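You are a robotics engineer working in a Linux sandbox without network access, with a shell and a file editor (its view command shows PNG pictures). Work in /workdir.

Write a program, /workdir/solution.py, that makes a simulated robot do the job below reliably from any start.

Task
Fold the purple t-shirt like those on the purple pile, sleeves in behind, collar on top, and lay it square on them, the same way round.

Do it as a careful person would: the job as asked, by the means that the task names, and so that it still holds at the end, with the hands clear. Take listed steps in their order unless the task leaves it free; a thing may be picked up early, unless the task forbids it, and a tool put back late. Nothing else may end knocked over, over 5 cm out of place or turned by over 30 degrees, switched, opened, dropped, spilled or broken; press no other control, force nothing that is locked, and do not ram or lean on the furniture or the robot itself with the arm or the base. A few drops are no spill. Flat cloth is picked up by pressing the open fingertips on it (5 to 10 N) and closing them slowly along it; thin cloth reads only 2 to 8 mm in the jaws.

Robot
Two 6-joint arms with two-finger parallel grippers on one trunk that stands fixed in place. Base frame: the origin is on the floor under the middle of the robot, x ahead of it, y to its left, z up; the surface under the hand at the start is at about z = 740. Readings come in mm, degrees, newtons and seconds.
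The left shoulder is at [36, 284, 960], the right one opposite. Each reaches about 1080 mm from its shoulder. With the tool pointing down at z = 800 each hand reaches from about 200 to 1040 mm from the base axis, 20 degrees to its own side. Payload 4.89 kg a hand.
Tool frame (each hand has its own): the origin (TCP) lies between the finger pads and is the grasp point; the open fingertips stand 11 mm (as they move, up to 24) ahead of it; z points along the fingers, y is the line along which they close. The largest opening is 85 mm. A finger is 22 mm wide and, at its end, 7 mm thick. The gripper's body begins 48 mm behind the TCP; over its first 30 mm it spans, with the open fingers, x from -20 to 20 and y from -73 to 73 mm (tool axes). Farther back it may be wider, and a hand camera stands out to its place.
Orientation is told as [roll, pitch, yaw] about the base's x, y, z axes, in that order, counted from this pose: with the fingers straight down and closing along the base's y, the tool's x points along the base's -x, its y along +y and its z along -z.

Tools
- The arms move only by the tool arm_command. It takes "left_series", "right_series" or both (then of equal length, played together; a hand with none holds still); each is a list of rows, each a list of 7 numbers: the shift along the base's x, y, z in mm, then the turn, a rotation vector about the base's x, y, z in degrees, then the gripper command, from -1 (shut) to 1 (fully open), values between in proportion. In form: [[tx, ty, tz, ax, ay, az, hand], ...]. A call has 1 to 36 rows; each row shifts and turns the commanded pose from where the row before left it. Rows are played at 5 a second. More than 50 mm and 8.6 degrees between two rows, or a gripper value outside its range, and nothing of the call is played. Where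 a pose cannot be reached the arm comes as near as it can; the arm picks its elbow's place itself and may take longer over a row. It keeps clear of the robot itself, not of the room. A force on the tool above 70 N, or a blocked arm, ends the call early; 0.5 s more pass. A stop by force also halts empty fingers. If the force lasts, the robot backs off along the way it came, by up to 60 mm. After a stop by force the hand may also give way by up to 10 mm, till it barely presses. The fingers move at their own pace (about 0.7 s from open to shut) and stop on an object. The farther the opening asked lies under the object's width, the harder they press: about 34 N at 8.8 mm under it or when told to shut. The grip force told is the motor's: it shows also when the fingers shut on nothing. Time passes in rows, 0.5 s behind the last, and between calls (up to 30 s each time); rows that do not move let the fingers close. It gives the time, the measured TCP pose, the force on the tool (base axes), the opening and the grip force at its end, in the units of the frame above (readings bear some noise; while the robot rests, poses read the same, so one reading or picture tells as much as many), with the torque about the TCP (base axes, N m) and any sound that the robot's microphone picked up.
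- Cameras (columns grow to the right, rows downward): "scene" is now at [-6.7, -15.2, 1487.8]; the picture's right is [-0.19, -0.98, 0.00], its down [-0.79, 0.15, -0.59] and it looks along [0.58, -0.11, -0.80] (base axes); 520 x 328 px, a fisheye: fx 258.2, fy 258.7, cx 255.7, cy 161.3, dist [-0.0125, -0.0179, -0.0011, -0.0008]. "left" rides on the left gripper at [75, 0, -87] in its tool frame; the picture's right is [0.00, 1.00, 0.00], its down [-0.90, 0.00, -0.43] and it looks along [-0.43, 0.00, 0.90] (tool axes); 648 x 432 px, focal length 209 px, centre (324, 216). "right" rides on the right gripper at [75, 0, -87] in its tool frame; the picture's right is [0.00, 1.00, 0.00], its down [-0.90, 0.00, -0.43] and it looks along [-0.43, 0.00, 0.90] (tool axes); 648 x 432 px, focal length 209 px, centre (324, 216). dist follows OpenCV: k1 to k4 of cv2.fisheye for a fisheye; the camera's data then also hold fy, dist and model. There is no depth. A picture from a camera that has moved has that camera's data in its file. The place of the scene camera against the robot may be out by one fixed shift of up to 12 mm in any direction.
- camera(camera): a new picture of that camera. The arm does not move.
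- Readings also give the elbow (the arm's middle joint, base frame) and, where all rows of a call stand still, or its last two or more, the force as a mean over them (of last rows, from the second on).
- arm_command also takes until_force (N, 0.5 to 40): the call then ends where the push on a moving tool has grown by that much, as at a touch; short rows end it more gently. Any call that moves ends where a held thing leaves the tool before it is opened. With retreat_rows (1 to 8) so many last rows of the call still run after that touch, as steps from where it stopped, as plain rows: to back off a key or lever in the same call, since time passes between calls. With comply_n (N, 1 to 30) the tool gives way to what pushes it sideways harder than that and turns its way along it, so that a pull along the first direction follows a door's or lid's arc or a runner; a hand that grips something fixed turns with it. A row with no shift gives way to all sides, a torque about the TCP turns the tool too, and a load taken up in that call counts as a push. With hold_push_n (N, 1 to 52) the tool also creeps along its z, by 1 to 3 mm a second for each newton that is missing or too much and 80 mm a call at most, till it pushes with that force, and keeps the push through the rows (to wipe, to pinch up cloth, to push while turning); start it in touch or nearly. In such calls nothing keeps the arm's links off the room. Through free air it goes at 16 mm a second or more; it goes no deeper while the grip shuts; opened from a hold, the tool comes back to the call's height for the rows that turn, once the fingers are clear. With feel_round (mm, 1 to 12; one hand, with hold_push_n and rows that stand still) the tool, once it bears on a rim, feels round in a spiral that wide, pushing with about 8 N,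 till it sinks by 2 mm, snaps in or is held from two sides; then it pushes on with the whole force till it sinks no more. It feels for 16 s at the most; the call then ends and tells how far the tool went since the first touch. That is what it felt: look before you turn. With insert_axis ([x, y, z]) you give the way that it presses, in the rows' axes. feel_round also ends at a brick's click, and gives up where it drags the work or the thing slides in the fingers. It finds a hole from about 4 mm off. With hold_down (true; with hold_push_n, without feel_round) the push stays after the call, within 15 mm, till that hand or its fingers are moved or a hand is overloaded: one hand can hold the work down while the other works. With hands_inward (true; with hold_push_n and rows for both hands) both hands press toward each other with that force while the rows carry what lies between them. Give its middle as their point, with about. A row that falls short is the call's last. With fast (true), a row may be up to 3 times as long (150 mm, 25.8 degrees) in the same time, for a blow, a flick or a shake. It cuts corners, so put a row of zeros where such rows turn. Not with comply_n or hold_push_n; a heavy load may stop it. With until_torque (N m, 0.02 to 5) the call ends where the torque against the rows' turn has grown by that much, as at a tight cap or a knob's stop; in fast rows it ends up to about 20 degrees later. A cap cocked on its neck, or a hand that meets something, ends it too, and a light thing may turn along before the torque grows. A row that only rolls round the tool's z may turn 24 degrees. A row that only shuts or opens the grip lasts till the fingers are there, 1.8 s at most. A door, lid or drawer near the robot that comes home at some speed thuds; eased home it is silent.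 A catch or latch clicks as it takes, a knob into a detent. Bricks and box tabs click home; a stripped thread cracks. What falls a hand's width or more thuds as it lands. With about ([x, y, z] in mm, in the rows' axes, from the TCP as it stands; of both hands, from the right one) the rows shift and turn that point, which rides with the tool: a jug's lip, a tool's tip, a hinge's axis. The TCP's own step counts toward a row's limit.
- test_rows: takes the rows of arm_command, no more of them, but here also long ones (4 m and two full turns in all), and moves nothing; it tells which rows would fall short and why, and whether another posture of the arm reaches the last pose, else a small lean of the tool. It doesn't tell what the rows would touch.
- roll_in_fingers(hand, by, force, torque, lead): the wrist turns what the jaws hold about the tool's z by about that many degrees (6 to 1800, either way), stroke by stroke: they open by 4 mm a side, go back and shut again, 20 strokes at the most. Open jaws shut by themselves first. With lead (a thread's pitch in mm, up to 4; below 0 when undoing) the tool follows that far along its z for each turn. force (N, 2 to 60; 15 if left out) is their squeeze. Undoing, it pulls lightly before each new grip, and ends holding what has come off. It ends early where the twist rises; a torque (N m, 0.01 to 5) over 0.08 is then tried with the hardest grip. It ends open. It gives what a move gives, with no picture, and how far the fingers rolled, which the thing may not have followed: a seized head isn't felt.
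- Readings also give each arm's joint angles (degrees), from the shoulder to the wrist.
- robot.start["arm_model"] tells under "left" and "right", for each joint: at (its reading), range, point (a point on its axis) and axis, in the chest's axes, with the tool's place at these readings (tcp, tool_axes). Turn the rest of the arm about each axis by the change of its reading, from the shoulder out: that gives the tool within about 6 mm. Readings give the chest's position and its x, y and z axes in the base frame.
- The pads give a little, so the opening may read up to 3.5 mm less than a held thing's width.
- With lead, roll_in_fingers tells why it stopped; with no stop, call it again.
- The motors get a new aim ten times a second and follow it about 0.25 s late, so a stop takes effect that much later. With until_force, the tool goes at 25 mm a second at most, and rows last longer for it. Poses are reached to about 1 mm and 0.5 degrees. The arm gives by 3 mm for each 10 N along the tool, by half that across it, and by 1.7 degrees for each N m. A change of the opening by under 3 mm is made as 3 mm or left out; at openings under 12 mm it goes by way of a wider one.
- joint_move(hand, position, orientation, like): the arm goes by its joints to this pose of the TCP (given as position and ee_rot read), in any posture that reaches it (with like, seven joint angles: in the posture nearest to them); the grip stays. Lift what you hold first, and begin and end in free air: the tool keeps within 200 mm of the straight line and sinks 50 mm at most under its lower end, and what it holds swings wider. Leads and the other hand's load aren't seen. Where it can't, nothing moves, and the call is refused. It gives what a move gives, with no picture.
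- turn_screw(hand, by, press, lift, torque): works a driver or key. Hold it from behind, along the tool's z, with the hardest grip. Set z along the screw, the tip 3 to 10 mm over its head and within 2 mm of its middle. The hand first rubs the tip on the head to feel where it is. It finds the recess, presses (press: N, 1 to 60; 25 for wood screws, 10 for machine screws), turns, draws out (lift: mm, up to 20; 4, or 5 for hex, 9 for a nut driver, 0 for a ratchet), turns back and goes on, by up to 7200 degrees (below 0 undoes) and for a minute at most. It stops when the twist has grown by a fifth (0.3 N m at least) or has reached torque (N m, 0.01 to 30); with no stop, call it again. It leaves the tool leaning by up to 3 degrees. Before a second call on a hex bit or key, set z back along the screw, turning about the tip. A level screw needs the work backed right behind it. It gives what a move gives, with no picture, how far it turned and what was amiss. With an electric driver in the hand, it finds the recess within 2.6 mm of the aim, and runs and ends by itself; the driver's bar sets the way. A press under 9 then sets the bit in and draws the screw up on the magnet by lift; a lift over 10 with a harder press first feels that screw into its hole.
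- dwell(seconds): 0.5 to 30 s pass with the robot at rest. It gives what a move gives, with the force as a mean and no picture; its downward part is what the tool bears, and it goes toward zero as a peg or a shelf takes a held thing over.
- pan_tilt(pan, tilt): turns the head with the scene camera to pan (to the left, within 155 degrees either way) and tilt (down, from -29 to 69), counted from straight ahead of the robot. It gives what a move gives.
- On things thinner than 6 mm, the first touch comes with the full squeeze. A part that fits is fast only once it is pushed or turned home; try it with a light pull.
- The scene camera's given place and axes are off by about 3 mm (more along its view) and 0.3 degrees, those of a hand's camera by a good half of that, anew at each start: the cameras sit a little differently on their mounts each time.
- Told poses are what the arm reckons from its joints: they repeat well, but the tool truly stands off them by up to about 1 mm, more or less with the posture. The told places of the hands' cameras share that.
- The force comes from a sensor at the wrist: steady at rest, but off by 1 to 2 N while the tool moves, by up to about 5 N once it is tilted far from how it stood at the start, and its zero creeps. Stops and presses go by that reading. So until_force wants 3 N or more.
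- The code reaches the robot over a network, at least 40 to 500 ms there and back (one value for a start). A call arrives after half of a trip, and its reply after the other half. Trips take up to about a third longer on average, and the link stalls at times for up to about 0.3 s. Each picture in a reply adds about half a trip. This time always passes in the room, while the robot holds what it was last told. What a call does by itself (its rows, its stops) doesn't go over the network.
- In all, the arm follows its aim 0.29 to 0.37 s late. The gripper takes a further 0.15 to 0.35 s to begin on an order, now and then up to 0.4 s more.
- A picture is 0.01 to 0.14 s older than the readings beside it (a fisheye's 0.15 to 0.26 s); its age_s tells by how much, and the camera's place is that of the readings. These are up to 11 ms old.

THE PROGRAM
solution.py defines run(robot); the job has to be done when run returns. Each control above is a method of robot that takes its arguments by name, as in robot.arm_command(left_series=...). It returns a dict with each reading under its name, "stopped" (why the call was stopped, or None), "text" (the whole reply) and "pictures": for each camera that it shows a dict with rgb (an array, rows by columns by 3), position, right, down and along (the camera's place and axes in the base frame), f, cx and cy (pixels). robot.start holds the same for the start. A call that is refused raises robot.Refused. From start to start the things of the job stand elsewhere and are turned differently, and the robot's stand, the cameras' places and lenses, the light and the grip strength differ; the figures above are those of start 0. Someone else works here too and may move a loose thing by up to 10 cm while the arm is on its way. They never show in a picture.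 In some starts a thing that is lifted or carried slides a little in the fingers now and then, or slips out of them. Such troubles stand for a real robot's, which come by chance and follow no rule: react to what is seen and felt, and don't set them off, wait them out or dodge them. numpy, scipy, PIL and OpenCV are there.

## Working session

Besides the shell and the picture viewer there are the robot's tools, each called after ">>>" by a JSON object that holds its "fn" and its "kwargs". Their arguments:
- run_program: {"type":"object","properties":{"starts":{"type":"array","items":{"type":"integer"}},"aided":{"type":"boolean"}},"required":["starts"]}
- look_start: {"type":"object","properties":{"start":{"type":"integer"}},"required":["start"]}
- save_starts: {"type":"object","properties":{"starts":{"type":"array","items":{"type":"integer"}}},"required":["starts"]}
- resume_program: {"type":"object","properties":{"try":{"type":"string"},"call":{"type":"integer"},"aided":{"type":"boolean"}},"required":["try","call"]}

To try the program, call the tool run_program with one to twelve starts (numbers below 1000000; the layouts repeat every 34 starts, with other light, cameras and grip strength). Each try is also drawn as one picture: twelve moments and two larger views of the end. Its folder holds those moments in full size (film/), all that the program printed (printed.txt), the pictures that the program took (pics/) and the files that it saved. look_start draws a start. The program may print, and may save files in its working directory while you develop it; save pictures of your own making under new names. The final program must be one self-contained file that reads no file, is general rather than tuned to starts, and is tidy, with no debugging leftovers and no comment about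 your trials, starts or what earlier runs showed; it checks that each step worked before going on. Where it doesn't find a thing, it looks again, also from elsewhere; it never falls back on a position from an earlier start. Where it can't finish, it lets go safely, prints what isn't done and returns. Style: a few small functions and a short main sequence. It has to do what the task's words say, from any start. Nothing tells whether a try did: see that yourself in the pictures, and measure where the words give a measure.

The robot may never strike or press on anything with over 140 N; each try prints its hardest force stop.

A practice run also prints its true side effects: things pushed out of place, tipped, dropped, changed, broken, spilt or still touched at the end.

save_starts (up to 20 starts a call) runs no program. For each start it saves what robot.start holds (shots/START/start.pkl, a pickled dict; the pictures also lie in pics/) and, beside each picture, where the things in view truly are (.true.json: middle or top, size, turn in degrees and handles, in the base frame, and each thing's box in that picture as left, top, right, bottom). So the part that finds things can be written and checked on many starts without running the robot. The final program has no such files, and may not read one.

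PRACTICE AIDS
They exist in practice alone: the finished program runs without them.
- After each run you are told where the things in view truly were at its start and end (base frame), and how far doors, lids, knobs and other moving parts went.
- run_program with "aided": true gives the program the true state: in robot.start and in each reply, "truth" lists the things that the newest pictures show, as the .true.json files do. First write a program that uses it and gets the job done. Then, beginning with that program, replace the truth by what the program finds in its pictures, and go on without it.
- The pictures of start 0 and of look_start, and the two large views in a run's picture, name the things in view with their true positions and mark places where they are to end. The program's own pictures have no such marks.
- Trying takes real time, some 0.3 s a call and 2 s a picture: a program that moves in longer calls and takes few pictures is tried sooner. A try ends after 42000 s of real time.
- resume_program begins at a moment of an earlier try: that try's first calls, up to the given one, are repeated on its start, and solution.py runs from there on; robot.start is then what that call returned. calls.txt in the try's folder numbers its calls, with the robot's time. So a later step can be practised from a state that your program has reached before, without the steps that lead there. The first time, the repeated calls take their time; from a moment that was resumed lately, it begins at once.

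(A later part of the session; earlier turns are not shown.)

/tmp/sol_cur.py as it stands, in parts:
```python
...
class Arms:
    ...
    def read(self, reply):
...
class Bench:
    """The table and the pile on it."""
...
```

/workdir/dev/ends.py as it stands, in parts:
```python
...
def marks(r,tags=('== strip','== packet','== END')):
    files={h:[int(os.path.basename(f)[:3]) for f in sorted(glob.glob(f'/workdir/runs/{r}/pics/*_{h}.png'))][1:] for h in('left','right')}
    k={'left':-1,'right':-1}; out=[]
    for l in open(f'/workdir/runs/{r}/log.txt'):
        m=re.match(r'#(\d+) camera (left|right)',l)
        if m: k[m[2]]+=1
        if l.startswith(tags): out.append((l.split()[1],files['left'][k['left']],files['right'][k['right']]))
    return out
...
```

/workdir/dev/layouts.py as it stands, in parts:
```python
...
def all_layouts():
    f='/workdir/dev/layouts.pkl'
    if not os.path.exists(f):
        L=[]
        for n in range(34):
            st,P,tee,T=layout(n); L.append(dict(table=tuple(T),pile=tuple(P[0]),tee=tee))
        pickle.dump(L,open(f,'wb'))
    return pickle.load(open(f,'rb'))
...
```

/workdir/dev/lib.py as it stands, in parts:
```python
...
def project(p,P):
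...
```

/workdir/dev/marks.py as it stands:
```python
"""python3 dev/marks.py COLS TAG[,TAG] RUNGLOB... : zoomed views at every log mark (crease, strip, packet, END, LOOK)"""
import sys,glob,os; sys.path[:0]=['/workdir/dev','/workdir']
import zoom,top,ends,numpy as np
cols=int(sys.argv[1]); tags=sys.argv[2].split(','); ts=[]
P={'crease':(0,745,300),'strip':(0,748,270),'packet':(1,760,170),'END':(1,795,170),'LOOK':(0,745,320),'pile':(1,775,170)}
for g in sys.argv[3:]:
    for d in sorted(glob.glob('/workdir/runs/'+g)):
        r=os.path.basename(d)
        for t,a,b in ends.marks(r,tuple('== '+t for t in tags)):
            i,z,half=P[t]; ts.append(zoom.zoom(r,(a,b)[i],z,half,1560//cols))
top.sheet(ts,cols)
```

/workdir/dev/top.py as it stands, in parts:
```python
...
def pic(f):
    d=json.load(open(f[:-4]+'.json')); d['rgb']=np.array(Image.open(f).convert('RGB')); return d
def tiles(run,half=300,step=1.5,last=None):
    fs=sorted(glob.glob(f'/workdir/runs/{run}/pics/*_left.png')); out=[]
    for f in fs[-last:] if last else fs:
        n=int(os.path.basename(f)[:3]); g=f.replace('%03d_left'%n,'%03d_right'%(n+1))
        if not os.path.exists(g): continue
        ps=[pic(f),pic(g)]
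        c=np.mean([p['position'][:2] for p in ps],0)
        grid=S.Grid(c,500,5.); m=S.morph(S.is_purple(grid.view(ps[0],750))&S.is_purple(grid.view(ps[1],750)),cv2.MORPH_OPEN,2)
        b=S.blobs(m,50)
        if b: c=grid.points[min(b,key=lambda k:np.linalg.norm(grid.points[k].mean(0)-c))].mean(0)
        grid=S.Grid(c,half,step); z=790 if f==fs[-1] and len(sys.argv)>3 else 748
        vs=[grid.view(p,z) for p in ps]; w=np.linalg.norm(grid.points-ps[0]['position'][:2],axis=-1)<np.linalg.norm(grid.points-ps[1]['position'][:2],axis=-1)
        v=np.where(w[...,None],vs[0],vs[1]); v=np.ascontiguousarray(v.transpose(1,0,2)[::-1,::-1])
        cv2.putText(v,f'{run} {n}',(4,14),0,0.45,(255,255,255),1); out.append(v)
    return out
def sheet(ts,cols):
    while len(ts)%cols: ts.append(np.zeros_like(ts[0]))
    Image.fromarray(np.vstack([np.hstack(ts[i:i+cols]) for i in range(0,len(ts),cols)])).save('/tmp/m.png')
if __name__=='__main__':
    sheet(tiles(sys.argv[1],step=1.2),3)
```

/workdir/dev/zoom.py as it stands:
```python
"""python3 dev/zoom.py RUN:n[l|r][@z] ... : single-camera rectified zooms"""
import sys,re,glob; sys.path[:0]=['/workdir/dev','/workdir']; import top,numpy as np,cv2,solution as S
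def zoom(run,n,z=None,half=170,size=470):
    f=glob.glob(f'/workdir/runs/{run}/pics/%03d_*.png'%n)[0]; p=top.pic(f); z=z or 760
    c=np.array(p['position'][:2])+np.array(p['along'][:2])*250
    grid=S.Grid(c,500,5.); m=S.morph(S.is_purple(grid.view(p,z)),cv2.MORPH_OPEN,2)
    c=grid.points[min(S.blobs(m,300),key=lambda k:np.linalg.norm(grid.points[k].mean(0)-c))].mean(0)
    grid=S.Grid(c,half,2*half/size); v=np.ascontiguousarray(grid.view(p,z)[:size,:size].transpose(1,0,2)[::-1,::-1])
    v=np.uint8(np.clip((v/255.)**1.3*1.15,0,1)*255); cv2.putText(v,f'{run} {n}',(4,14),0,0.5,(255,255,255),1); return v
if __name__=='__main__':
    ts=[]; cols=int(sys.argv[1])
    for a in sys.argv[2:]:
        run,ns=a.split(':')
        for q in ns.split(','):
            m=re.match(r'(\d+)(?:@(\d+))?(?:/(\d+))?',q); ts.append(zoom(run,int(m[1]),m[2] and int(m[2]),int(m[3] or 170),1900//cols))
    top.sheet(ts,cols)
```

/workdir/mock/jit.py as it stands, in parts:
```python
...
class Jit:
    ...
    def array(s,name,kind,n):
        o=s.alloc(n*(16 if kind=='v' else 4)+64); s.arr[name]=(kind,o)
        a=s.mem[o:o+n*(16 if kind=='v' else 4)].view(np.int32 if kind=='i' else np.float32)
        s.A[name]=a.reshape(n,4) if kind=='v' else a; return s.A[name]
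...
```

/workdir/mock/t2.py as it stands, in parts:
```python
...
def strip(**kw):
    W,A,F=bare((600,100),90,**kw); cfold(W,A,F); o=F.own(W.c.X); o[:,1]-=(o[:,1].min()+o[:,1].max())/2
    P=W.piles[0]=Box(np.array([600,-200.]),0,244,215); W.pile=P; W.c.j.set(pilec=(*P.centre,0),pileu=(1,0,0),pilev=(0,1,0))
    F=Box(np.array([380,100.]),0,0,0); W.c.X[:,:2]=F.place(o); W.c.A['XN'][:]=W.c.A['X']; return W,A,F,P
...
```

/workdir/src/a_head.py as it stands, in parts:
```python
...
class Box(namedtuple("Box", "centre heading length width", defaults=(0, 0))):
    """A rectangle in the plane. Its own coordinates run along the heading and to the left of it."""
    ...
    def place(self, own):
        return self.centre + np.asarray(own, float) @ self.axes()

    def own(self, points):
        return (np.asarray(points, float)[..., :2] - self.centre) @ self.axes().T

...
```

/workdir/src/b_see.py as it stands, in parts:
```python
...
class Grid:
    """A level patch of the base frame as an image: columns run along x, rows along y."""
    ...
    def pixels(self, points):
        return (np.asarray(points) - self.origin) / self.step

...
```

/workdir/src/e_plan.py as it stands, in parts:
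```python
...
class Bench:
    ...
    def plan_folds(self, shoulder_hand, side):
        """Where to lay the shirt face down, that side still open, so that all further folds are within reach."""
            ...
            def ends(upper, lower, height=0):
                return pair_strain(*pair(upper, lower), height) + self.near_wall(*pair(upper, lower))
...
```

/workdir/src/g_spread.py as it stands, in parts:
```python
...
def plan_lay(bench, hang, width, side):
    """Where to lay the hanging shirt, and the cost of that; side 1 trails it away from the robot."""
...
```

View /workdir/runs/018_start181/film.png

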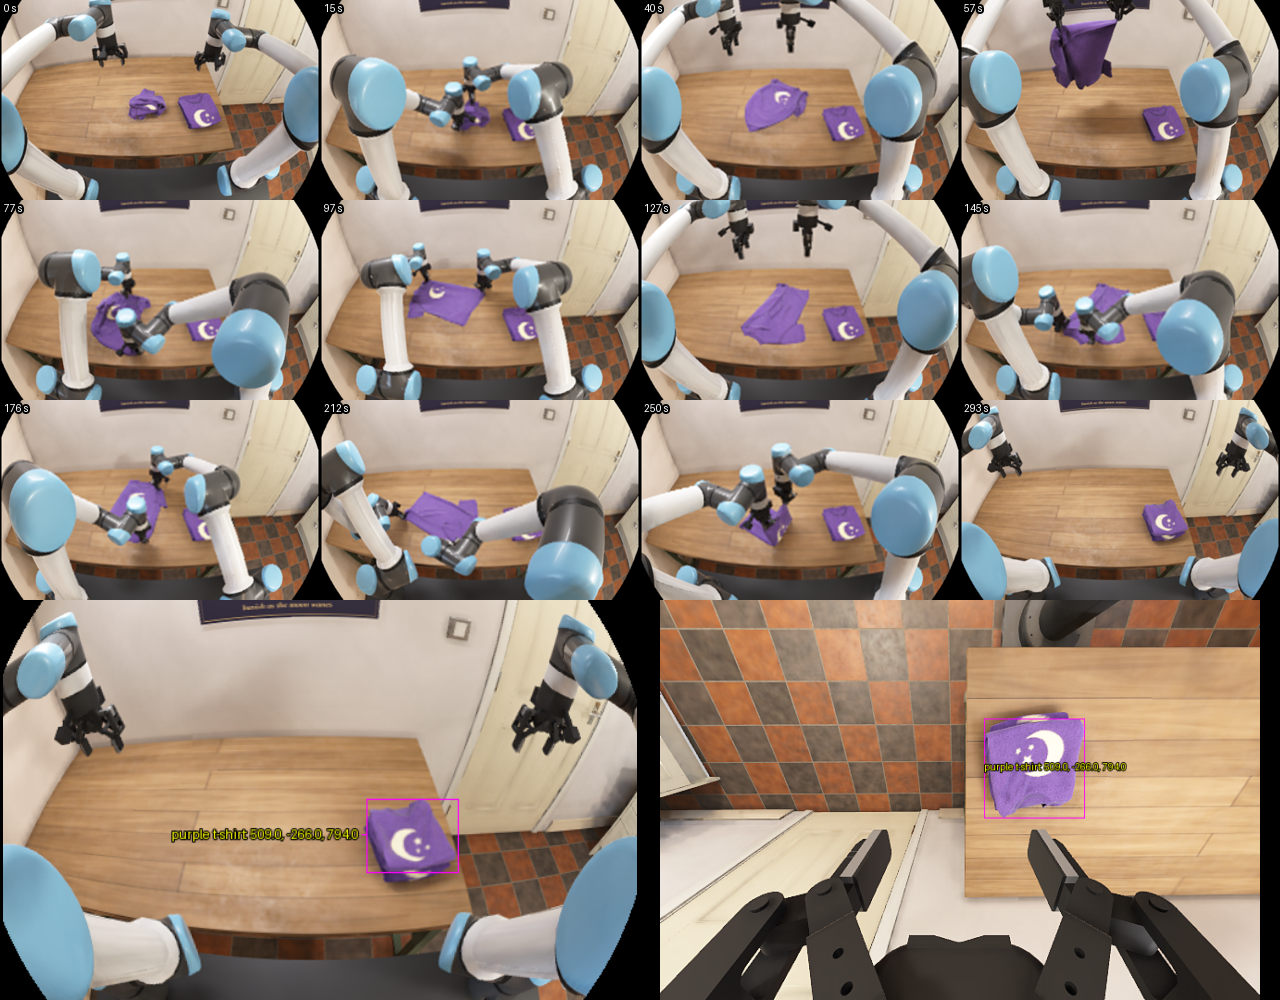

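```bash
cd /workdir; cat > dev/onpile.py <<'E'
"""bare pile and final views in the TRUE pile frame, truth box drawn: python3 dev/onpile.py RUNGLOB..."""
import sys,glob,os,re; sys.path[:0]=['/workdir/dev','/workdir']
import top,ends,numpy as np,cv2,solution as S
def view(f,box,z,size=390,half=165):
    p=top.pic(f); t=np.linspace(half,-half,size); own=np.stack(np.meshgrid(t,t,indexing='ij'),-1)
    P=np.dstack([box.place(own),np.full((size,size),z)]).astype(np.float32); v=cv2.remap(p['rgb'],S.project(p,P),None,cv2.INTER_CUBIC)
    q=lambda a,b:(int((half-b)*size/2/half),int((half-a)*size/2/half))
    cv2.rectangle(v,q(122,107.5),q(-122,-107.5),(0,255,0),1); return v
def piles(r):
    P=None; out=[]
    for l in open(f'/workdir/runs/{r}/log.txt'):
        if l.startswith('     P') and '[(' in l: P=eval(l[7:])
        m=re.match(r'== pile.*array\(\[\s*([-\d.]+)\s*,\s*([-\d.]+)\s*\]\), heading=([-\d.]+)',l)
        if m: seen=S.Box(np.array([float(m[1]),float(m[2])]),float(m[3]))
        if l.startswith('== END'): out.append(S.Box(np.array(P[0][0][:2]),P[0][1]) if P and np.linalg.norm(seen.centre-P[0][0][:2])<20 else seen)
    return out
if __name__=='__main__':
  ts=[]
  for g in sys.argv[1:]:
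    for d in sorted(glob.glob('/workdir/runs/'+g)):
        r=os.path.basename(d); M=ends.marks(r,('== pile','== END')); B=iter(piles(r))
        for i,(t,a,b) in enumerate(M):
            if t!='END': continue
            box=next(B); F=lambda n:glob.glob(f'{d}/pics/%03d_*.png'%n)[0]
            row=[view(F(M[i-1][2]),box,777),view(F(a),box,792),view(F(b),box,792)]
            cv2.putText(row[0],r,(4,14),0,0.5,(255,255,255),1); ts+=row
  top.sheet(ts,3 if len(ts)<13 else 6)
E
rm -f /tmp/m.png; python3 dev/onpile.py 018_start181 018_start191 018_start173
```

```text
(no output)
```

View /tmp/m.png

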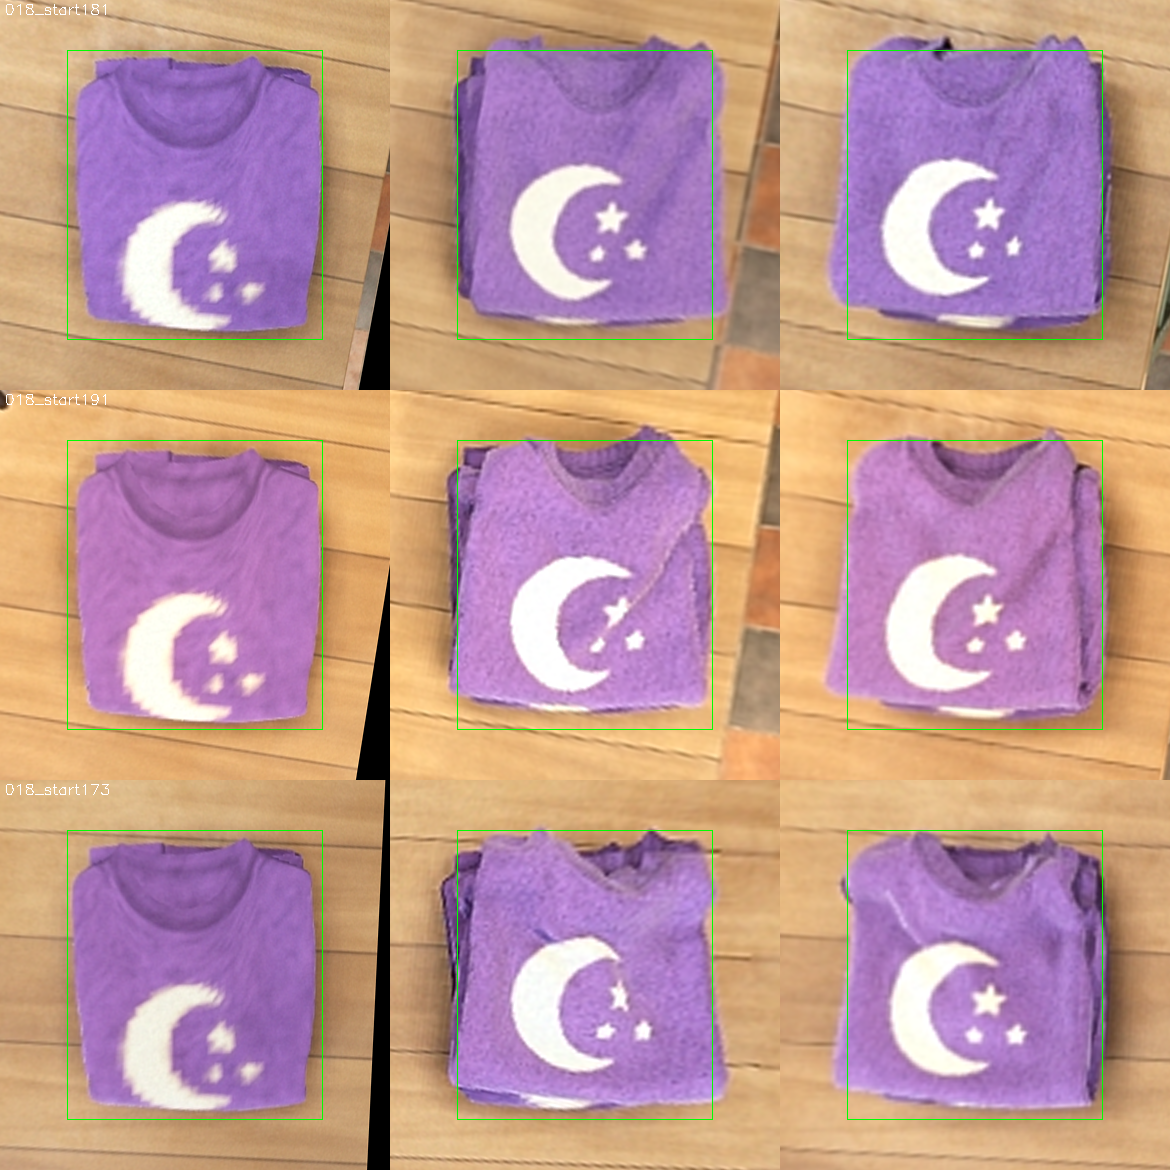

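```bash
cd /workdir; cat > dev/cyc.py <<'E'
"""python3 dev/cyc.py COLS RUNGLOB... : every LOOK with table, pile and the pinch that followed"""
import sys,glob,os,re; sys.path[:0]=['/workdir/dev','/workdir']
import top,ends,numpy as np,cv2,solution as S
from scipy.spatial.transform import Rotation as R
def events(r):
    out=[]
    for l in open(f'/workdir/runs/{r}/log.txt'):
        if l.startswith('== LOOK'): out.append(dict(pinch=None,what='',T=T)); prev=None
        if l.startswith('     T'): T=l
        if not out: continue
        e=out[-1]
        if l.startswith('== holds'): e['what']=l[9:].split(')')[0].strip('[( ')
        if l.startswith('== plan'): e['what']='FOLD'
        if l.startswith('== apart'): e['what']='APART'
        m=re.findall(r'[lr]\((.*?)\|(.*?)\|F.*?\|o ([-\d.]+)\)',l)
        if l.startswith('#') and len(m)==2 and e['pinch'] is None and all(float(q[2])<15 for q in m):
            e['pinch']=[np.array(q[0].split(),float)+22*R.from_euler('xyz',np.array(q[1].split(),float),degrees=True).apply([0,0,-1]) for q in m]; e['reads']=[q[2] for q in m]
    return out
def tiles(r,size,half=330):
    ts=[]; d='/workdir/runs/'+r
    for (t,a,b),e in zip(ends.marks(r,('== LOOK',)),events(r)):
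        ps=[top.pic(glob.glob(f'{d}/pics/%03d_*.png'%n)[0]) for n in (a,b)]
        c=np.array(eval('{'+e['T'].split('{',1)[1])['centre'][:2]); grid=S.Grid(c,half,2*half/size)
        vs=[grid.view(p,745) for p in ps]; w=np.linalg.norm(grid.points-ps[0]['position'][:2],axis=-1)<np.linalg.norm(grid.points-ps[1]['position'][:2],axis=-1)
        v=np.ascontiguousarray(np.where(w[...,None],vs[0],vs[1])[:size,:size])
        for p,col in zip(e['pinch'] or [],((0,255,255),(255,0,0))): cv2.circle(v,tuple(int(x) for x in grid.pixels(p[:2])),5,col,2)
        for k,q in enumerate(e['T'].strip()[2:].split(' N ')[0].split('|')):
            if len(q.split())==3: cv2.circle(v,tuple(int(x) for x in grid.pixels(np.array(q.split()[:2],float))),2,(0,255,0) if k<2 else (255,255,0),-1)
        v=np.ascontiguousarray(v.transpose(1,0,2)[::-1,::-1]); cv2.putText(v,f"{r[9:]} {a} {e['what']} {' '.join(e.get('reads',[]))}",(4,14),0,0.42,(255,255,255),1); ts.append(v)
    return ts
if __name__=='__main__':
    cols=int(sys.argv[1]); ts=[]
    for g in sys.argv[2:]:
        for d in sorted(glob.glob('/workdir/runs/'+g)):
            t=tiles(os.path.basename(d),1800//cols); ts+=t+[np.zeros_like(t[0])]*(-len(t)%cols)
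    top.sheet(ts,cols)
E
rm -f /tmp/m.png; python3 dev/cyc.py 5 018_start171 018_start193
```

```text
(no output)
```

View /tmp/m.png

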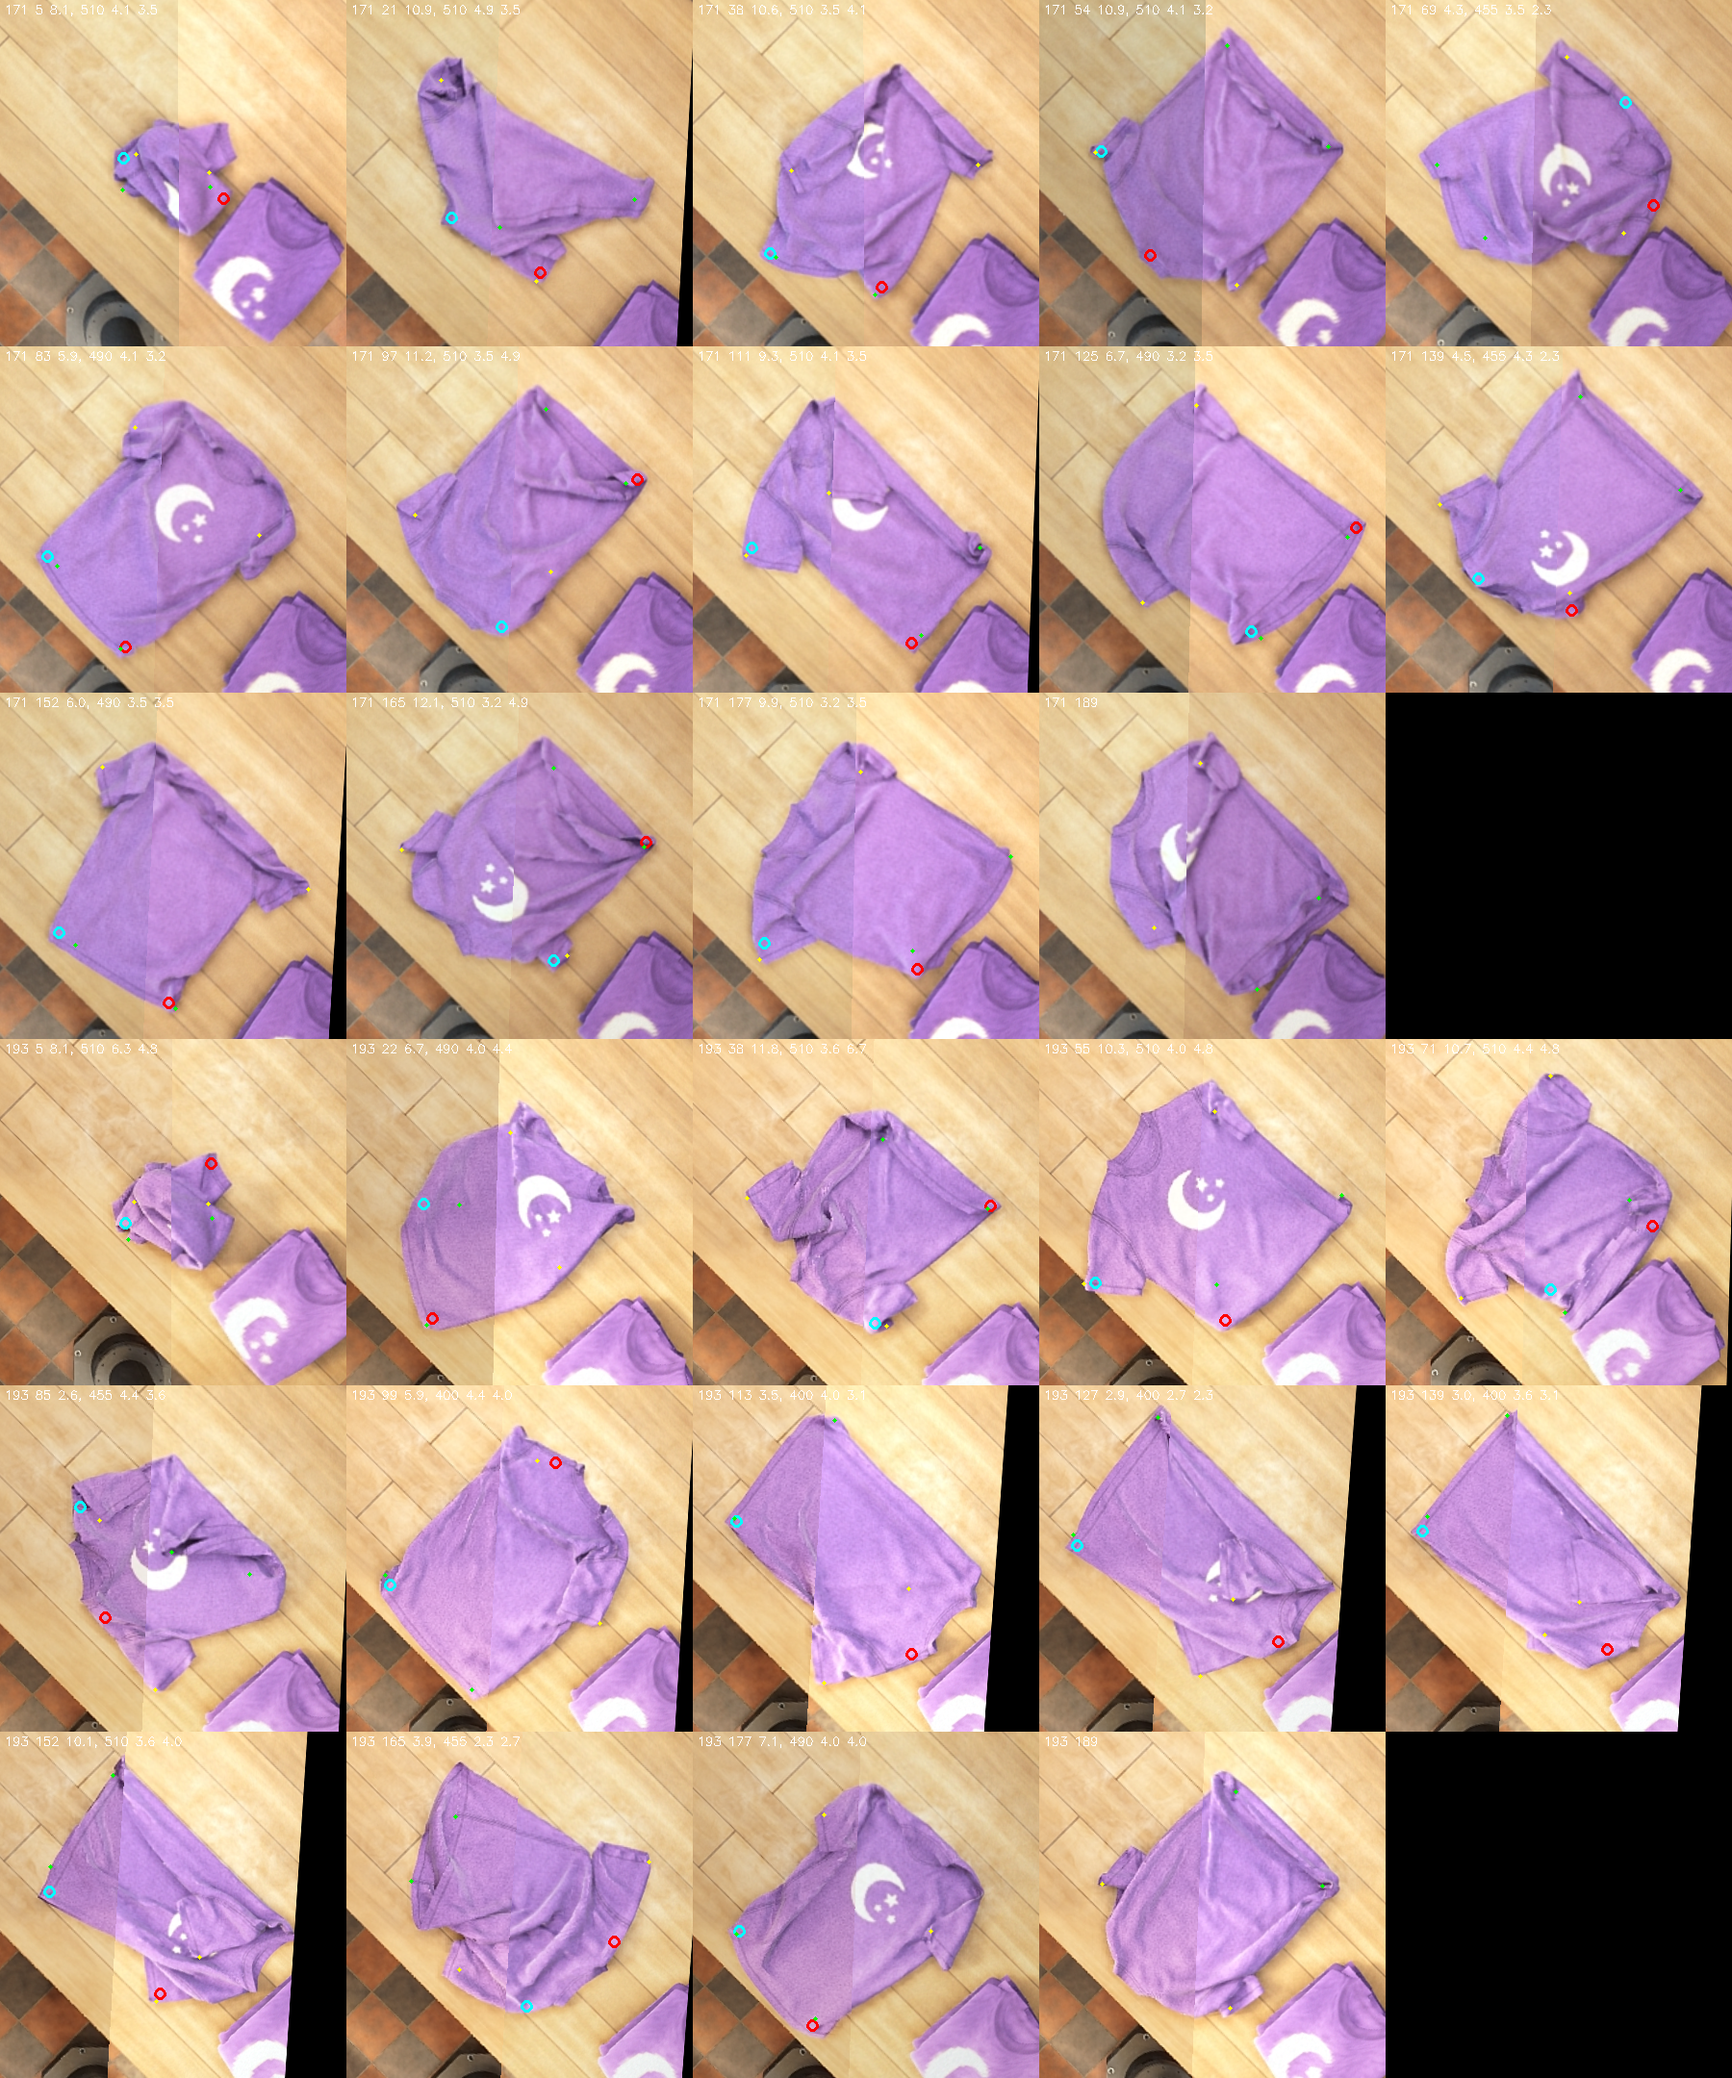

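```bash
cd /workdir; cat dev/layouts.py | head -40; cat > /tmp/t1.py <<'E'
import sys,time;sys.path[:0]=['/workdir/dev','/workdir/mock','/workdir']
from layouts import all_layouts
import numpy as np,solution as S
from multiprocessing import Pool
def one(a):
    n,sh=a; l=all_layouts()[n]; T=S.Box(*l['table']); P=S.Box(l['pile'][0],l['pile'][1],215,200); P0=P; P=P._replace(centre=P.place(sh)); b=S.Bench(T,P); b.dock=P; b.plans={(h,s):b.plan_folds(h,s) for h in S.HANDS for s in (1,-1)}
    txt=f'{n:2d} {str(sh):10s} tab {T.heading:4.0f} own {T.own(P0.centre).round()} '
    for hang,w in ((S.BY_ANY,300),(S.BY_HEM,300),(S.BY_SHOULDERS,220),(S.BY_SIDE,430)):
        txt+=''.join('%5.1f'%S.plan_lay(b,hang,w,side)[0] for side in (1,-1))+' |'
    return txt+''.join('%5.1f'%b.plans[h,s][0] for h in S.HANDS for s in (1,-1))
jobs=[(n,(0,0)) for n in range(34)]+[(n,sh) for n in (1,6,13,23,28) for sh in ((150,0),(280,0))]
for t in Pool(2).map(one,jobs): print(t)
E
python3 /tmp/t1.py
```

```text
import sys,pickle,os;sys.path[:0]=['/workdir/dev','/workdir/mock']
from world import *
def all_layouts():
    f='/workdir/dev/layouts.pkl'
    if not os.path.exists(f):
        L=[]
        for n in range(34):
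            st,P,tee,T=layout(n); L.append(dict(table=tuple(T),pile=tuple(P[0]),tee=tee))
        pickle.dump(L,open(f,'wb'))
    return pickle.load(open(f,'rb'))
def px(p,k=7.): p=np.asarray(p,float); return np.stack([(1100-p[...,1])/k,(1500-p[...,0])/k],-1).astype(np.int32)
def canvas(l,k=7.):
    im=np.full((int(1600/k),int(1950/k),3),255,np.uint8); T=S0.Box(*l['table']); P=S0.Box(*l['pile'])
    cv2.fillPoly(im,[px(T.corners(),k)],(170,210,240)); cv2.fillPoly(im,[px(P.corners(),k)],(180,60,150)); cv2.line(im,px(P.centre,k),px(P.place((122,0)),k),(255,255,255),1)
    for h,c in zip(HANDS,((255,0,0),(0,0,255))):
        for r in(300,895,1035): cv2.circle(im,px(S0.BASE[h],k),int(r/k),c,1)
    return im
if __name__=='__main__':
    ims=[]
    for n,l in enumerate(all_layouts()):
        im=canvas(l); cv2.fillPoly(im,[px(np.array(l['tee']['corners'])[:,:2])],(220,150,200)); ims.append(im); P=S0.Box(*l['pile'])
        print(n,np.round(P.centre),round(P.heading),'L far/near',[round(np.linalg.norm(P.place(q)-S0.BASE['left'])) for q in((95,80),(-95,80))],'R',[round(np.linalg.norm(P.place(q)-S0.BASE['right'])) for q in((95,-80),(-95,-80))])
    cv2.imwrite('/tmp/m.png',mont(ims,7,None,range(34)))
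 0 (0, 0)     tab   90 own [-658.  136.]   0.0  0.0 |  0.0  0.0 |  0.2  0.7 |  0.0  0.0 |  0.2  0.6  0.9  1.0
 1 (0, 0)     tab   45 own [-530.  140.]  26.9  3.5 | 34.8  7.0 | 31.5  4.2 | 15.7  5.4 | 19.8 18.9  4.7  6.7
 2 (0, 0)     tab   90 own [-396.  153.]   2.7  0.6 |  2.7  0.5 |  0.6  2.0 |  0.0  0.0 |  1.1  3.0  2.2  2.6
 3 (0, 0)     tab   90 own [-627.  118.]   2.0  0.4 |  1.6  0.4 |  1.7  1.2 |  0.2  0.0 |  2.5  3.5  3.4  2.5
 4 (0, 0)     tab   89 own [-542.  131.]   0.9  0.2 |  1.1  0.2 |  0.2  1.3 |  0.0  0.0 |  0.5  1.2  1.4  1.9
 5 (0, 0)     tab   90 own [-505.  136.]   0.3  0.0 |  0.2  0.0 |  0.3  1.2 |  0.0  0.0 |  0.9  2.3  1.5  1.9
 6 (0, 0)     tab   47 own [-540.  141.]  49.2 16.2 | 83.4 19.6 | 66.1 18.2 | 41.7 18.6 | 25.2 58.3 15.0 22.3
 7 (0, 0)     tab   92 own [-655.  167.]   2.7  0.6 |  2.6  0.7 |  5.6  2.8 |  0.5  0.2 |  6.6 19.6  3.5  2.7
 8 (0, 0)     tab   90 own [-665.  154.]   0.0  0.0 |  0.1  0.0 |  0.3  1.6 |  0.0  0.0 |  0.7  2.4  1.8  2.3
 9 (0, 0)     tab   90 own [-495.   90.]   0.3  0.0 |  0.2  0.0 |  0.6  3.6 |  0.0  0.0 |  1.7  8.8  2.4  4.9
10 (0, 0)     tab   90 own [-504.  196.]   0.3  0.0 |  0.1  0.0 |  0.3  1.1 |  0.0  0.0 |  0.9  1.6  1.6  2.1
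11 (0, 0)     tab   90 own [-551.  158.]   0.4  0.0 |  0.2  0.0 |  0.2  1.2 |  0.0  0.0 |  0.5  1.5  1.3  1.7
12 (0, 0)     tab   90 own [-554.   62.]   1.3  0.4 |  1.5  0.6 |  5.8  5.3 |  0.3  0.1 |  7.4 18.8  2.6  3.6
13 (0, 0)     tab   46 own [-562.  214.]  12.7  1.8 | 25.5  2.9 | 13.9  3.9 |  7.4  2.6 | 21.9 30.5  5.7  6.2
14 (0, 0)     tab   90 own [-615.   48.]   1.7  0.3 |  1.3  0.3 |  1.4  1.1 |  0.1  0.0 |  2.2  4.4  3.0  2.3
15 (0, 0)     tab   91 own [-655.  230.]   0.5  0.0 |  0.5  0.0 |  0.3  1.1 |  0.0  0.0 |  1.1  3.0  1.6  1.9
16 (0, 0)     tab   90 own [-608.  108.]   1.5  0.4 |  2.0  0.7 | 12.2  7.3 |  0.5  0.2 | 15.5 39.0  4.9 12.7
17 (0, 0)     tab   90 own [-500.   98.]   0.0  0.0 |  0.0  0.0 |  0.1  0.4 |  0.0  0.0 |  0.1  0.6  0.9  0.8
18 (0, 0)     tab   90 own [-490.  121.]   0.4  0.0 |  0.3  0.1 |  0.3  0.8 |  0.0  0.0 |  1.2  3.2  1.4  1.3
19 (0, 0)     tab   90 own [-577.  241.]   1.7  0.3 |  2.4  0.9 | 10.5  7.2 |  0.5  0.2 | 13.4 51.6  6.4 12.0
20 (0, 0)     tab   90 own [-519.   76.]   1.5  0.4 |  2.0  0.6 |  5.2  6.9 |  0.4  0.2 |  7.0 22.8  2.9  3.9
21 (0, 0)     tab   90 own [-491.  146.]   0.5  0.0 |  0.6  0.1 |  0.3  1.9 |  0.0  0.0 |  1.4  5.4  1.7  2.0
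22 (0, 0)     tab   92 own [-449.  201.]   0.0  0.0 |  0.0  0.0 |  0.1  0.4 |  0.0  0.0 |  0.1  0.4  1.0  1.0
23 (0, 0)     tab   45 own [-477.  157.]  40.8  5.0 | 44.5  9.2 | 34.7  4.6 | 21.5  7.5 | 27.7 21.2  7.1  7.6
24 (0, 0)     tab   90 own [-595.  122.]   0.0  0.0 |  0.0  0.0 |  0.1  0.5 |  0.0  0.0 |  0.2  0.6  0.9  0.9
25 (0, 0)     tab   90 own [-497.  231.]   0.7  0.0 |  0.2  0.0 |  0.1  0.8 |  0.0  0.0 |  0.3  0.5  1.2  1.2
26 (0, 0)     tab   90 own [-654.  159.]   0.3  0.0 |  0.1  0.0 |  0.2  0.7 |  0.0  0.0 |  0.3  0.6  1.2  1.4
27 (0, 0)     tab   90 own [-551.  119.]   0.3  0.0 |  0.4  0.1 |  0.7  2.6 |  0.0  0.0 |  2.5  5.7  2.6  3.2
28 (0, 0)     tab   44 own [-496.  158.]  53.6 18.0 | 64.7 22.1 | 52.8 17.5 | 44.4 20.5 | 26.8 32.7 23.6 19.4
29 (0, 0)     tab   90 own [-620.  203.]   1.0  0.2 |  0.4  0.1 |  1.6  0.9 |  0.0  0.0 |  2.7  4.6  2.7  3.0
30 (0, 0)     tab   90 own [-575.  106.]   0.0  0.0 |  0.1  0.0 |  0.1  0.5 |  0.0  0.0 |  0.1  0.4  0.9  1.0
31 (0, 0)     tab   90 own [-460.   85.]   0.4  0.0 |  0.4  0.0 |  0.4  0.4 |  0.0  0.0 |  1.4  2.7  1.4  1.2
32 (0, 0)     tab   45 own [-416.  223.]   7.9  3.0 |  9.8  3.7 | 14.9  7.7 |  7.5  3.4 |  8.6  8.5 47.7 24.5
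33 (0, 0)     tab   90 own [-593.  156.]   0.3  0.0 |  0.3  0.0 |  0.2  1.2 |  0.0  0.0 |  0.8  2.4  1.4  1.7
 1 (150, 0)   tab   45 own [-530.  140.]  15.6  3.5 | 21.8  7.2 | 15.8  4.7 | 13.1  5.5 |  5.9 20.2  4.7  6.8
 1 (280, 0)   tab   45 own [-530.  140.]   3.1  2.9 | 13.9  7.2 |  8.3  5.1 |  6.9  4.6 |  2.8 11.0  3.2  4.6
 6 (150, 0)   tab   47 own [-540.  141.]  19.7 12.7 | 32.1 18.5 | 25.0 18.2 | 22.3 14.4 | 11.6 37.2 11.4 18.9
 6 (280, 0)   tab   47 own [-540.  141.]   3.5  2.2 | 15.3 11.8 |  7.9 10.4 |  5.6  3.9 |  5.8 14.9  5.1  5.4
13 (150, 0)   tab   46 own [-562.  214.]  15.1  2.0 | 20.5  2.9 | 12.4  4.5 |  8.6  2.6 | 12.2 31.3  5.1  6.2
13 (280, 0)   tab   46 own [-562.  214.]   9.9  2.0 | 14.2  2.9 |  6.2  4.8 |  7.2  2.6 |  4.7 18.9  3.9  5.9
23 (150, 0)   tab   45 own [-477.  157.]  17.5  4.9 | 23.4  8.0 | 16.2  4.6 | 14.8  5.0 |  6.2 18.4  5.6  7.3
23 (280, 0)   tab   45 own [-477.  157.]   4.9  2.7 | 15.2  6.5 | 10.8  5.4 |  8.6  3.8 |  2.6  7.4  3.7  4.4
28 (150, 0)   tab   44 own [-496.  158.]  18.3 11.6 | 28.7 19.7 | 28.4 20.3 | 23.2 16.6 |  5.6 19.7 15.0 17.5
28 (280, 0)   tab   44 own [-496.  158.]   3.3  3.2 | 14.3 13.0 | 12.2 10.1 | 14.6  7.6 |  3.8  8.0  5.9  7.0
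```

```bash
cd /workdir
rm -f /tmp/m.png; python3 - <<'E'
import sys; sys.path[:0]=['/workdir/dev','/workdir']
import cyc,top,numpy as np
ts=[]
for n in (173,176,181,187,191,202):
    t=cyc.tiles('018_start%d'%n,280); t=[x for i,x in enumerate(t) if i>0]; ts+=t
top.sheet(ts,7)
E
```

```text
(no output)
```

View /tmp/m.png

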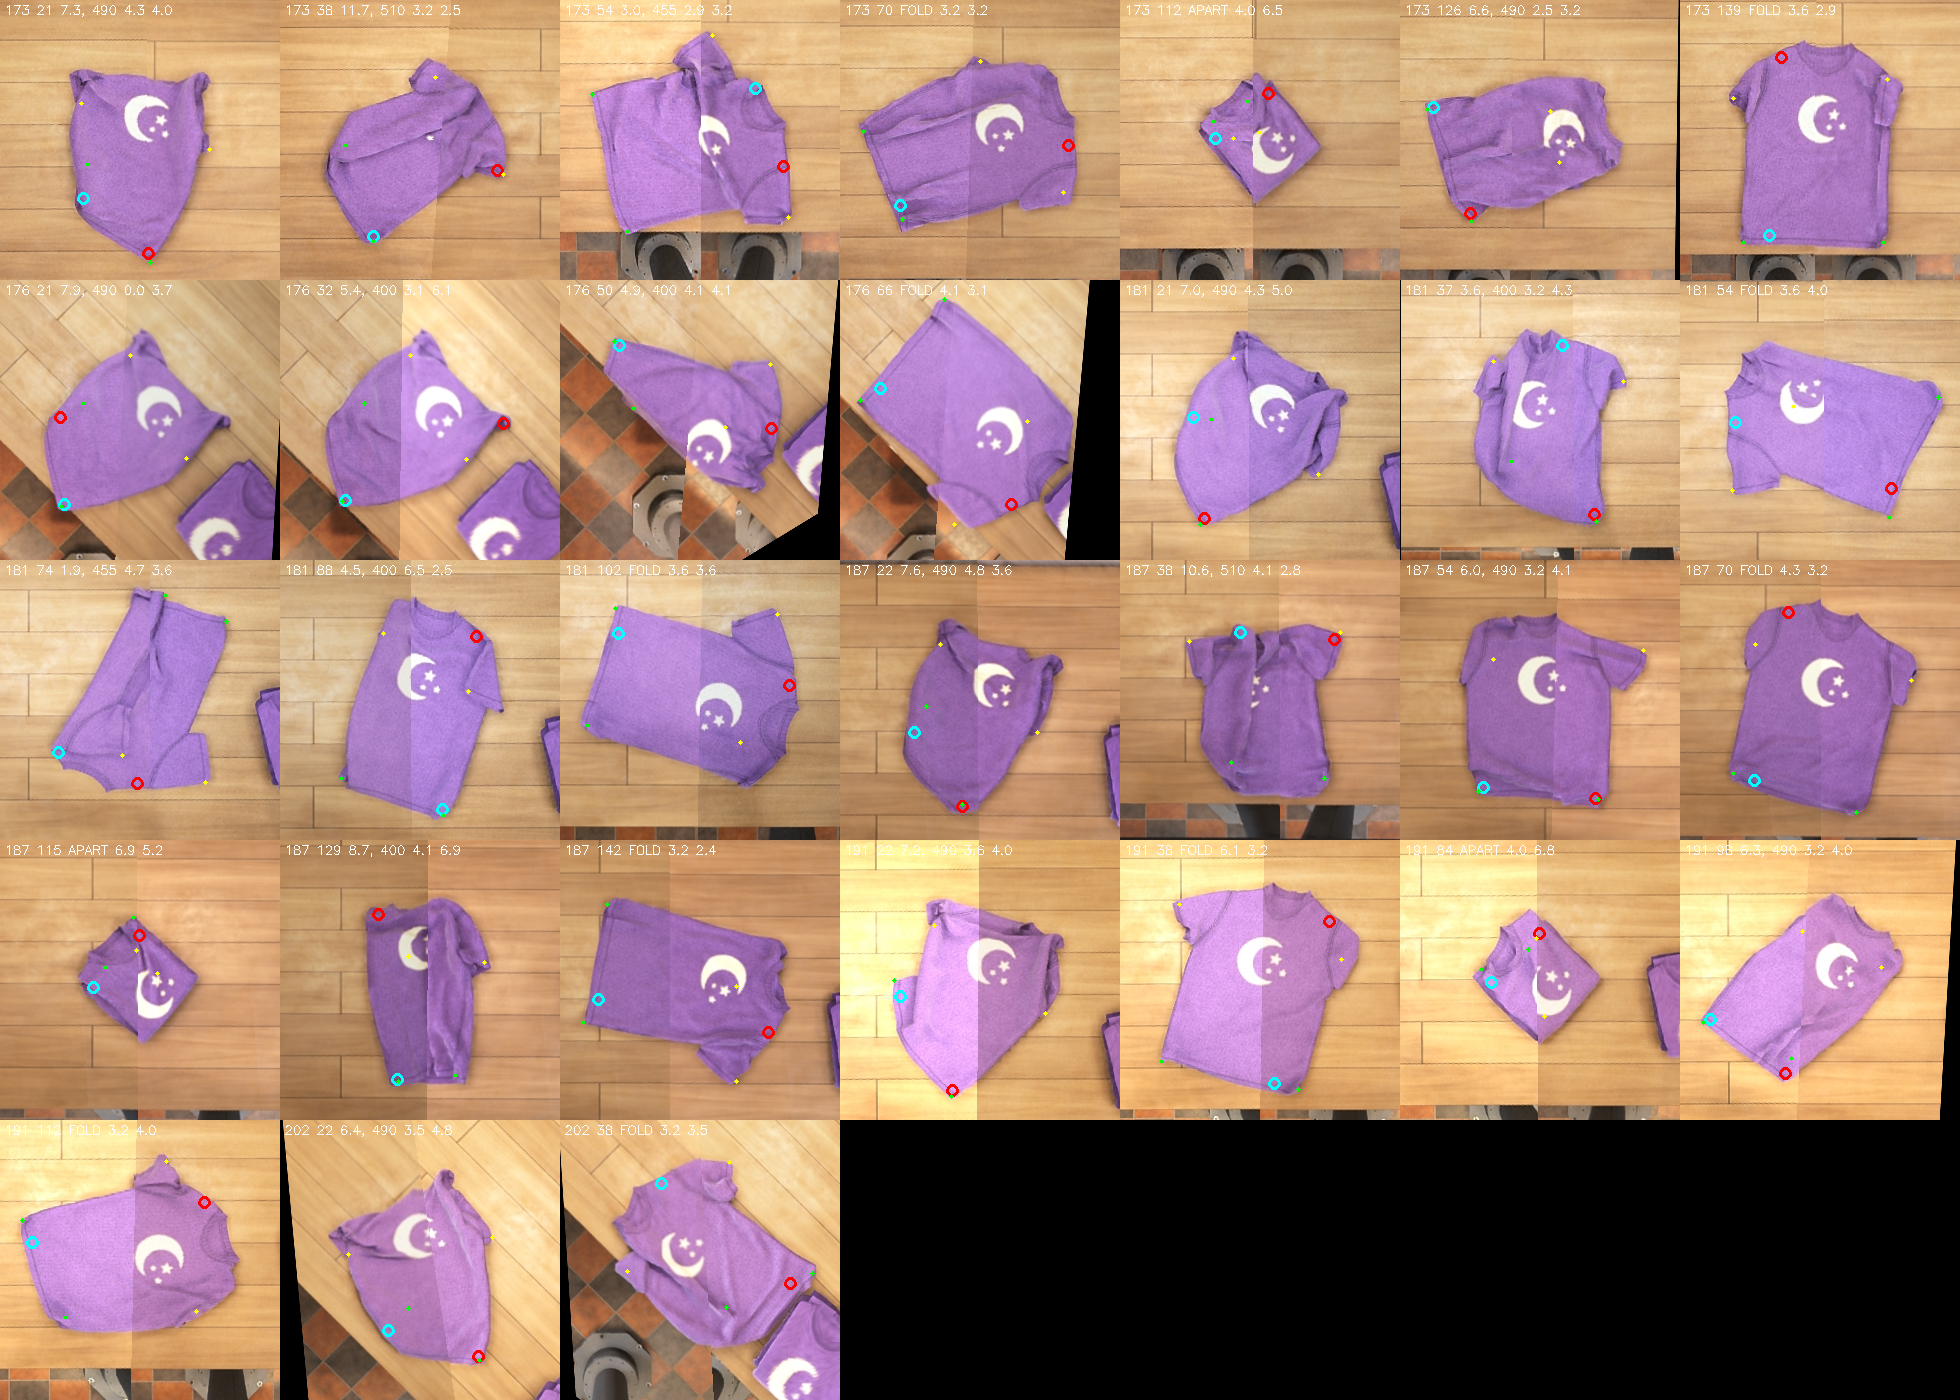

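```bash
cd /workdir; python3 - <<'E'
import glob,numpy as np
for d in sorted(glob.glob('runs/01[2-8]*')):
    try: L=open(d+'/log.txt').read().split('\n')
    except: continue
    last=None; out=[]; n=''
    for l in L:
        if l.startswith('#'): n=l.split()[0]
        if l.startswith('     P') and '[(' in l:
            try: P=eval(l[7:])
            except: continue
            P=[p for p in P if p[0][2]>760]
            if not P: continue
            c=np.array(P[0][0][:2])
            if last is not None and np.linalg.norm(c-last)>3: out.append((n,(c-last).round().tolist()))
            last=c
    if out: print(d,out)
E
grep -n -A22 '== END' runs/018_start173/log.txt | cut -c1-260; grep -B12 -m2 '== pile' runs/018_start173/log.txt | cut -c1-200 | tail -14; ls runs/018_start173/pics | tail -4
```

```text
307:== END []
308-#167 arm_co  t=428.7 real=5085 l(440 450 1183|-0 0 -0|F -0 -0 0|o 85.3) r(717 -516 1192|0 0 90|F 0 0 -0|o 85.0) 
309-#168 arm_co  t=434.9 real=5088 l(440 450 1183|-0 0 -0|F 0 -0 -0|o 85.3) r(710 -215 760|-0 -28 -88|F -0 1 1|o 85.0) 
310-#169 arm_co  t=439.6 real=5122 l(440 451 1183|-0 0 -0|F -0 -0 -0|o 85.3) r(724 -548 765|0 -28 -87|F 0 8 12|o 87.8) 
311-     T 804 -650 799 | 808 -759 789 | 700 -677 792 | 756 -714 794 N 821 -685 783 {'centre': [721.0, -664.0, 796.0], 'corners': [[609.0, -762.0, 808.0], [820.0, -757.0, 805.0], [842.0, -594.0, 782.0], [633.0, -548.0, 801.0]], 'top_z': 826.0, 'lies_open': 0.2
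312-#170 arm_co  t=441.2 real=5130 l(440 450 1183|-0 0 -0|F -0 0 0|o 85.3) r(722 -520 843|0 -28 -87|F -1 1 1|o 85.0) stopped in row 3 (right hand): the held thing left the tool; the commanded pose is now the measured one
313-#171 arm_co  t=446.7 real=5133 l(440 450 1183|-0 0 -0|F -0 0 0|o 85.3) r(731 -646 1012|0 0 90|F 1 0 0|o 85.0) 
314-#172 camera right
315-== pile Box(centre=array([ 719.2, -663.6]), heading=352.7530702764037, length=226.25005145782706, width=222.1885210331028)
316-#173 arm_co  t=453.5 real=5139 l(440 450 1181|0 -0 -0|F -0 0 0|o 85.3) r(440 -450 1182|0 -0 0|F 0 0 1|o 85.0) 
#146 camera right
#147 camera scene
== faults: moon [-46.   4.] turn -8 out 13 creases 0.095
== packet Box(centre=array([636.4, 127.3]), heading=408.62378490039265, length=231.7856551112415, width=207.18006955381907) []
#148 arm_co  t=365.9 real=4690 l(618 243 1192|0 0 -90|F -0 0 0|o 85.0) r(701 -612 1012|-0 -0 90|F 0 1 -0|o 85.3) 
#149 camera right
== pile Box(centre=array([ 723.4, -676. ]), heading=0.17691662405816885, length=211.62439522884728, width=194.96478076676024)
#150 arm_co  t=373.3 real=4698 l(440 450 1182|-0 0 0|F 1 -0 0|o 85.0) r(701 -612 1012|-0 0 90|F 1 1 0|o 85.3) 
#151 arm_co  t=379.4 real=4701 l(441 450 1182|-0 0 0|F 0 0 0|o 85.0) r(724 -847 759|0 28 -90|F 1 -0 0|o 85.3) 
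#152 arm_co  t=384.3 real=4707 l(441 450 1182|-0 0 0|F 0 0 0|o 85.0) r(722 -502 760|0 28 -90|F 1 -4 4|o 85.3) 
#153 arm_co  t=386.0 real=4709 l(441 450 1182|-0 0 0|F -0 0 0|o 85.0) r(722 -532 900|0 28 -90|F 0 -0 1|o 85.3) 
#154 arm_co  t=391.5 real=4713 l(441 450 1182|-0 0 0|F 0 0 0|o 85.0) r(722 -346 1012|0 -0 90|F 0 0 -0|o 85.3) 
#155 camera right
== pile Box(centre=array([ 717.2, -386.4]), heading=2.6351260094964615, length=212.5377846128753, width=194.93845098572297)
196_right.json
196_right.png
203_right.json
203_right.png
```

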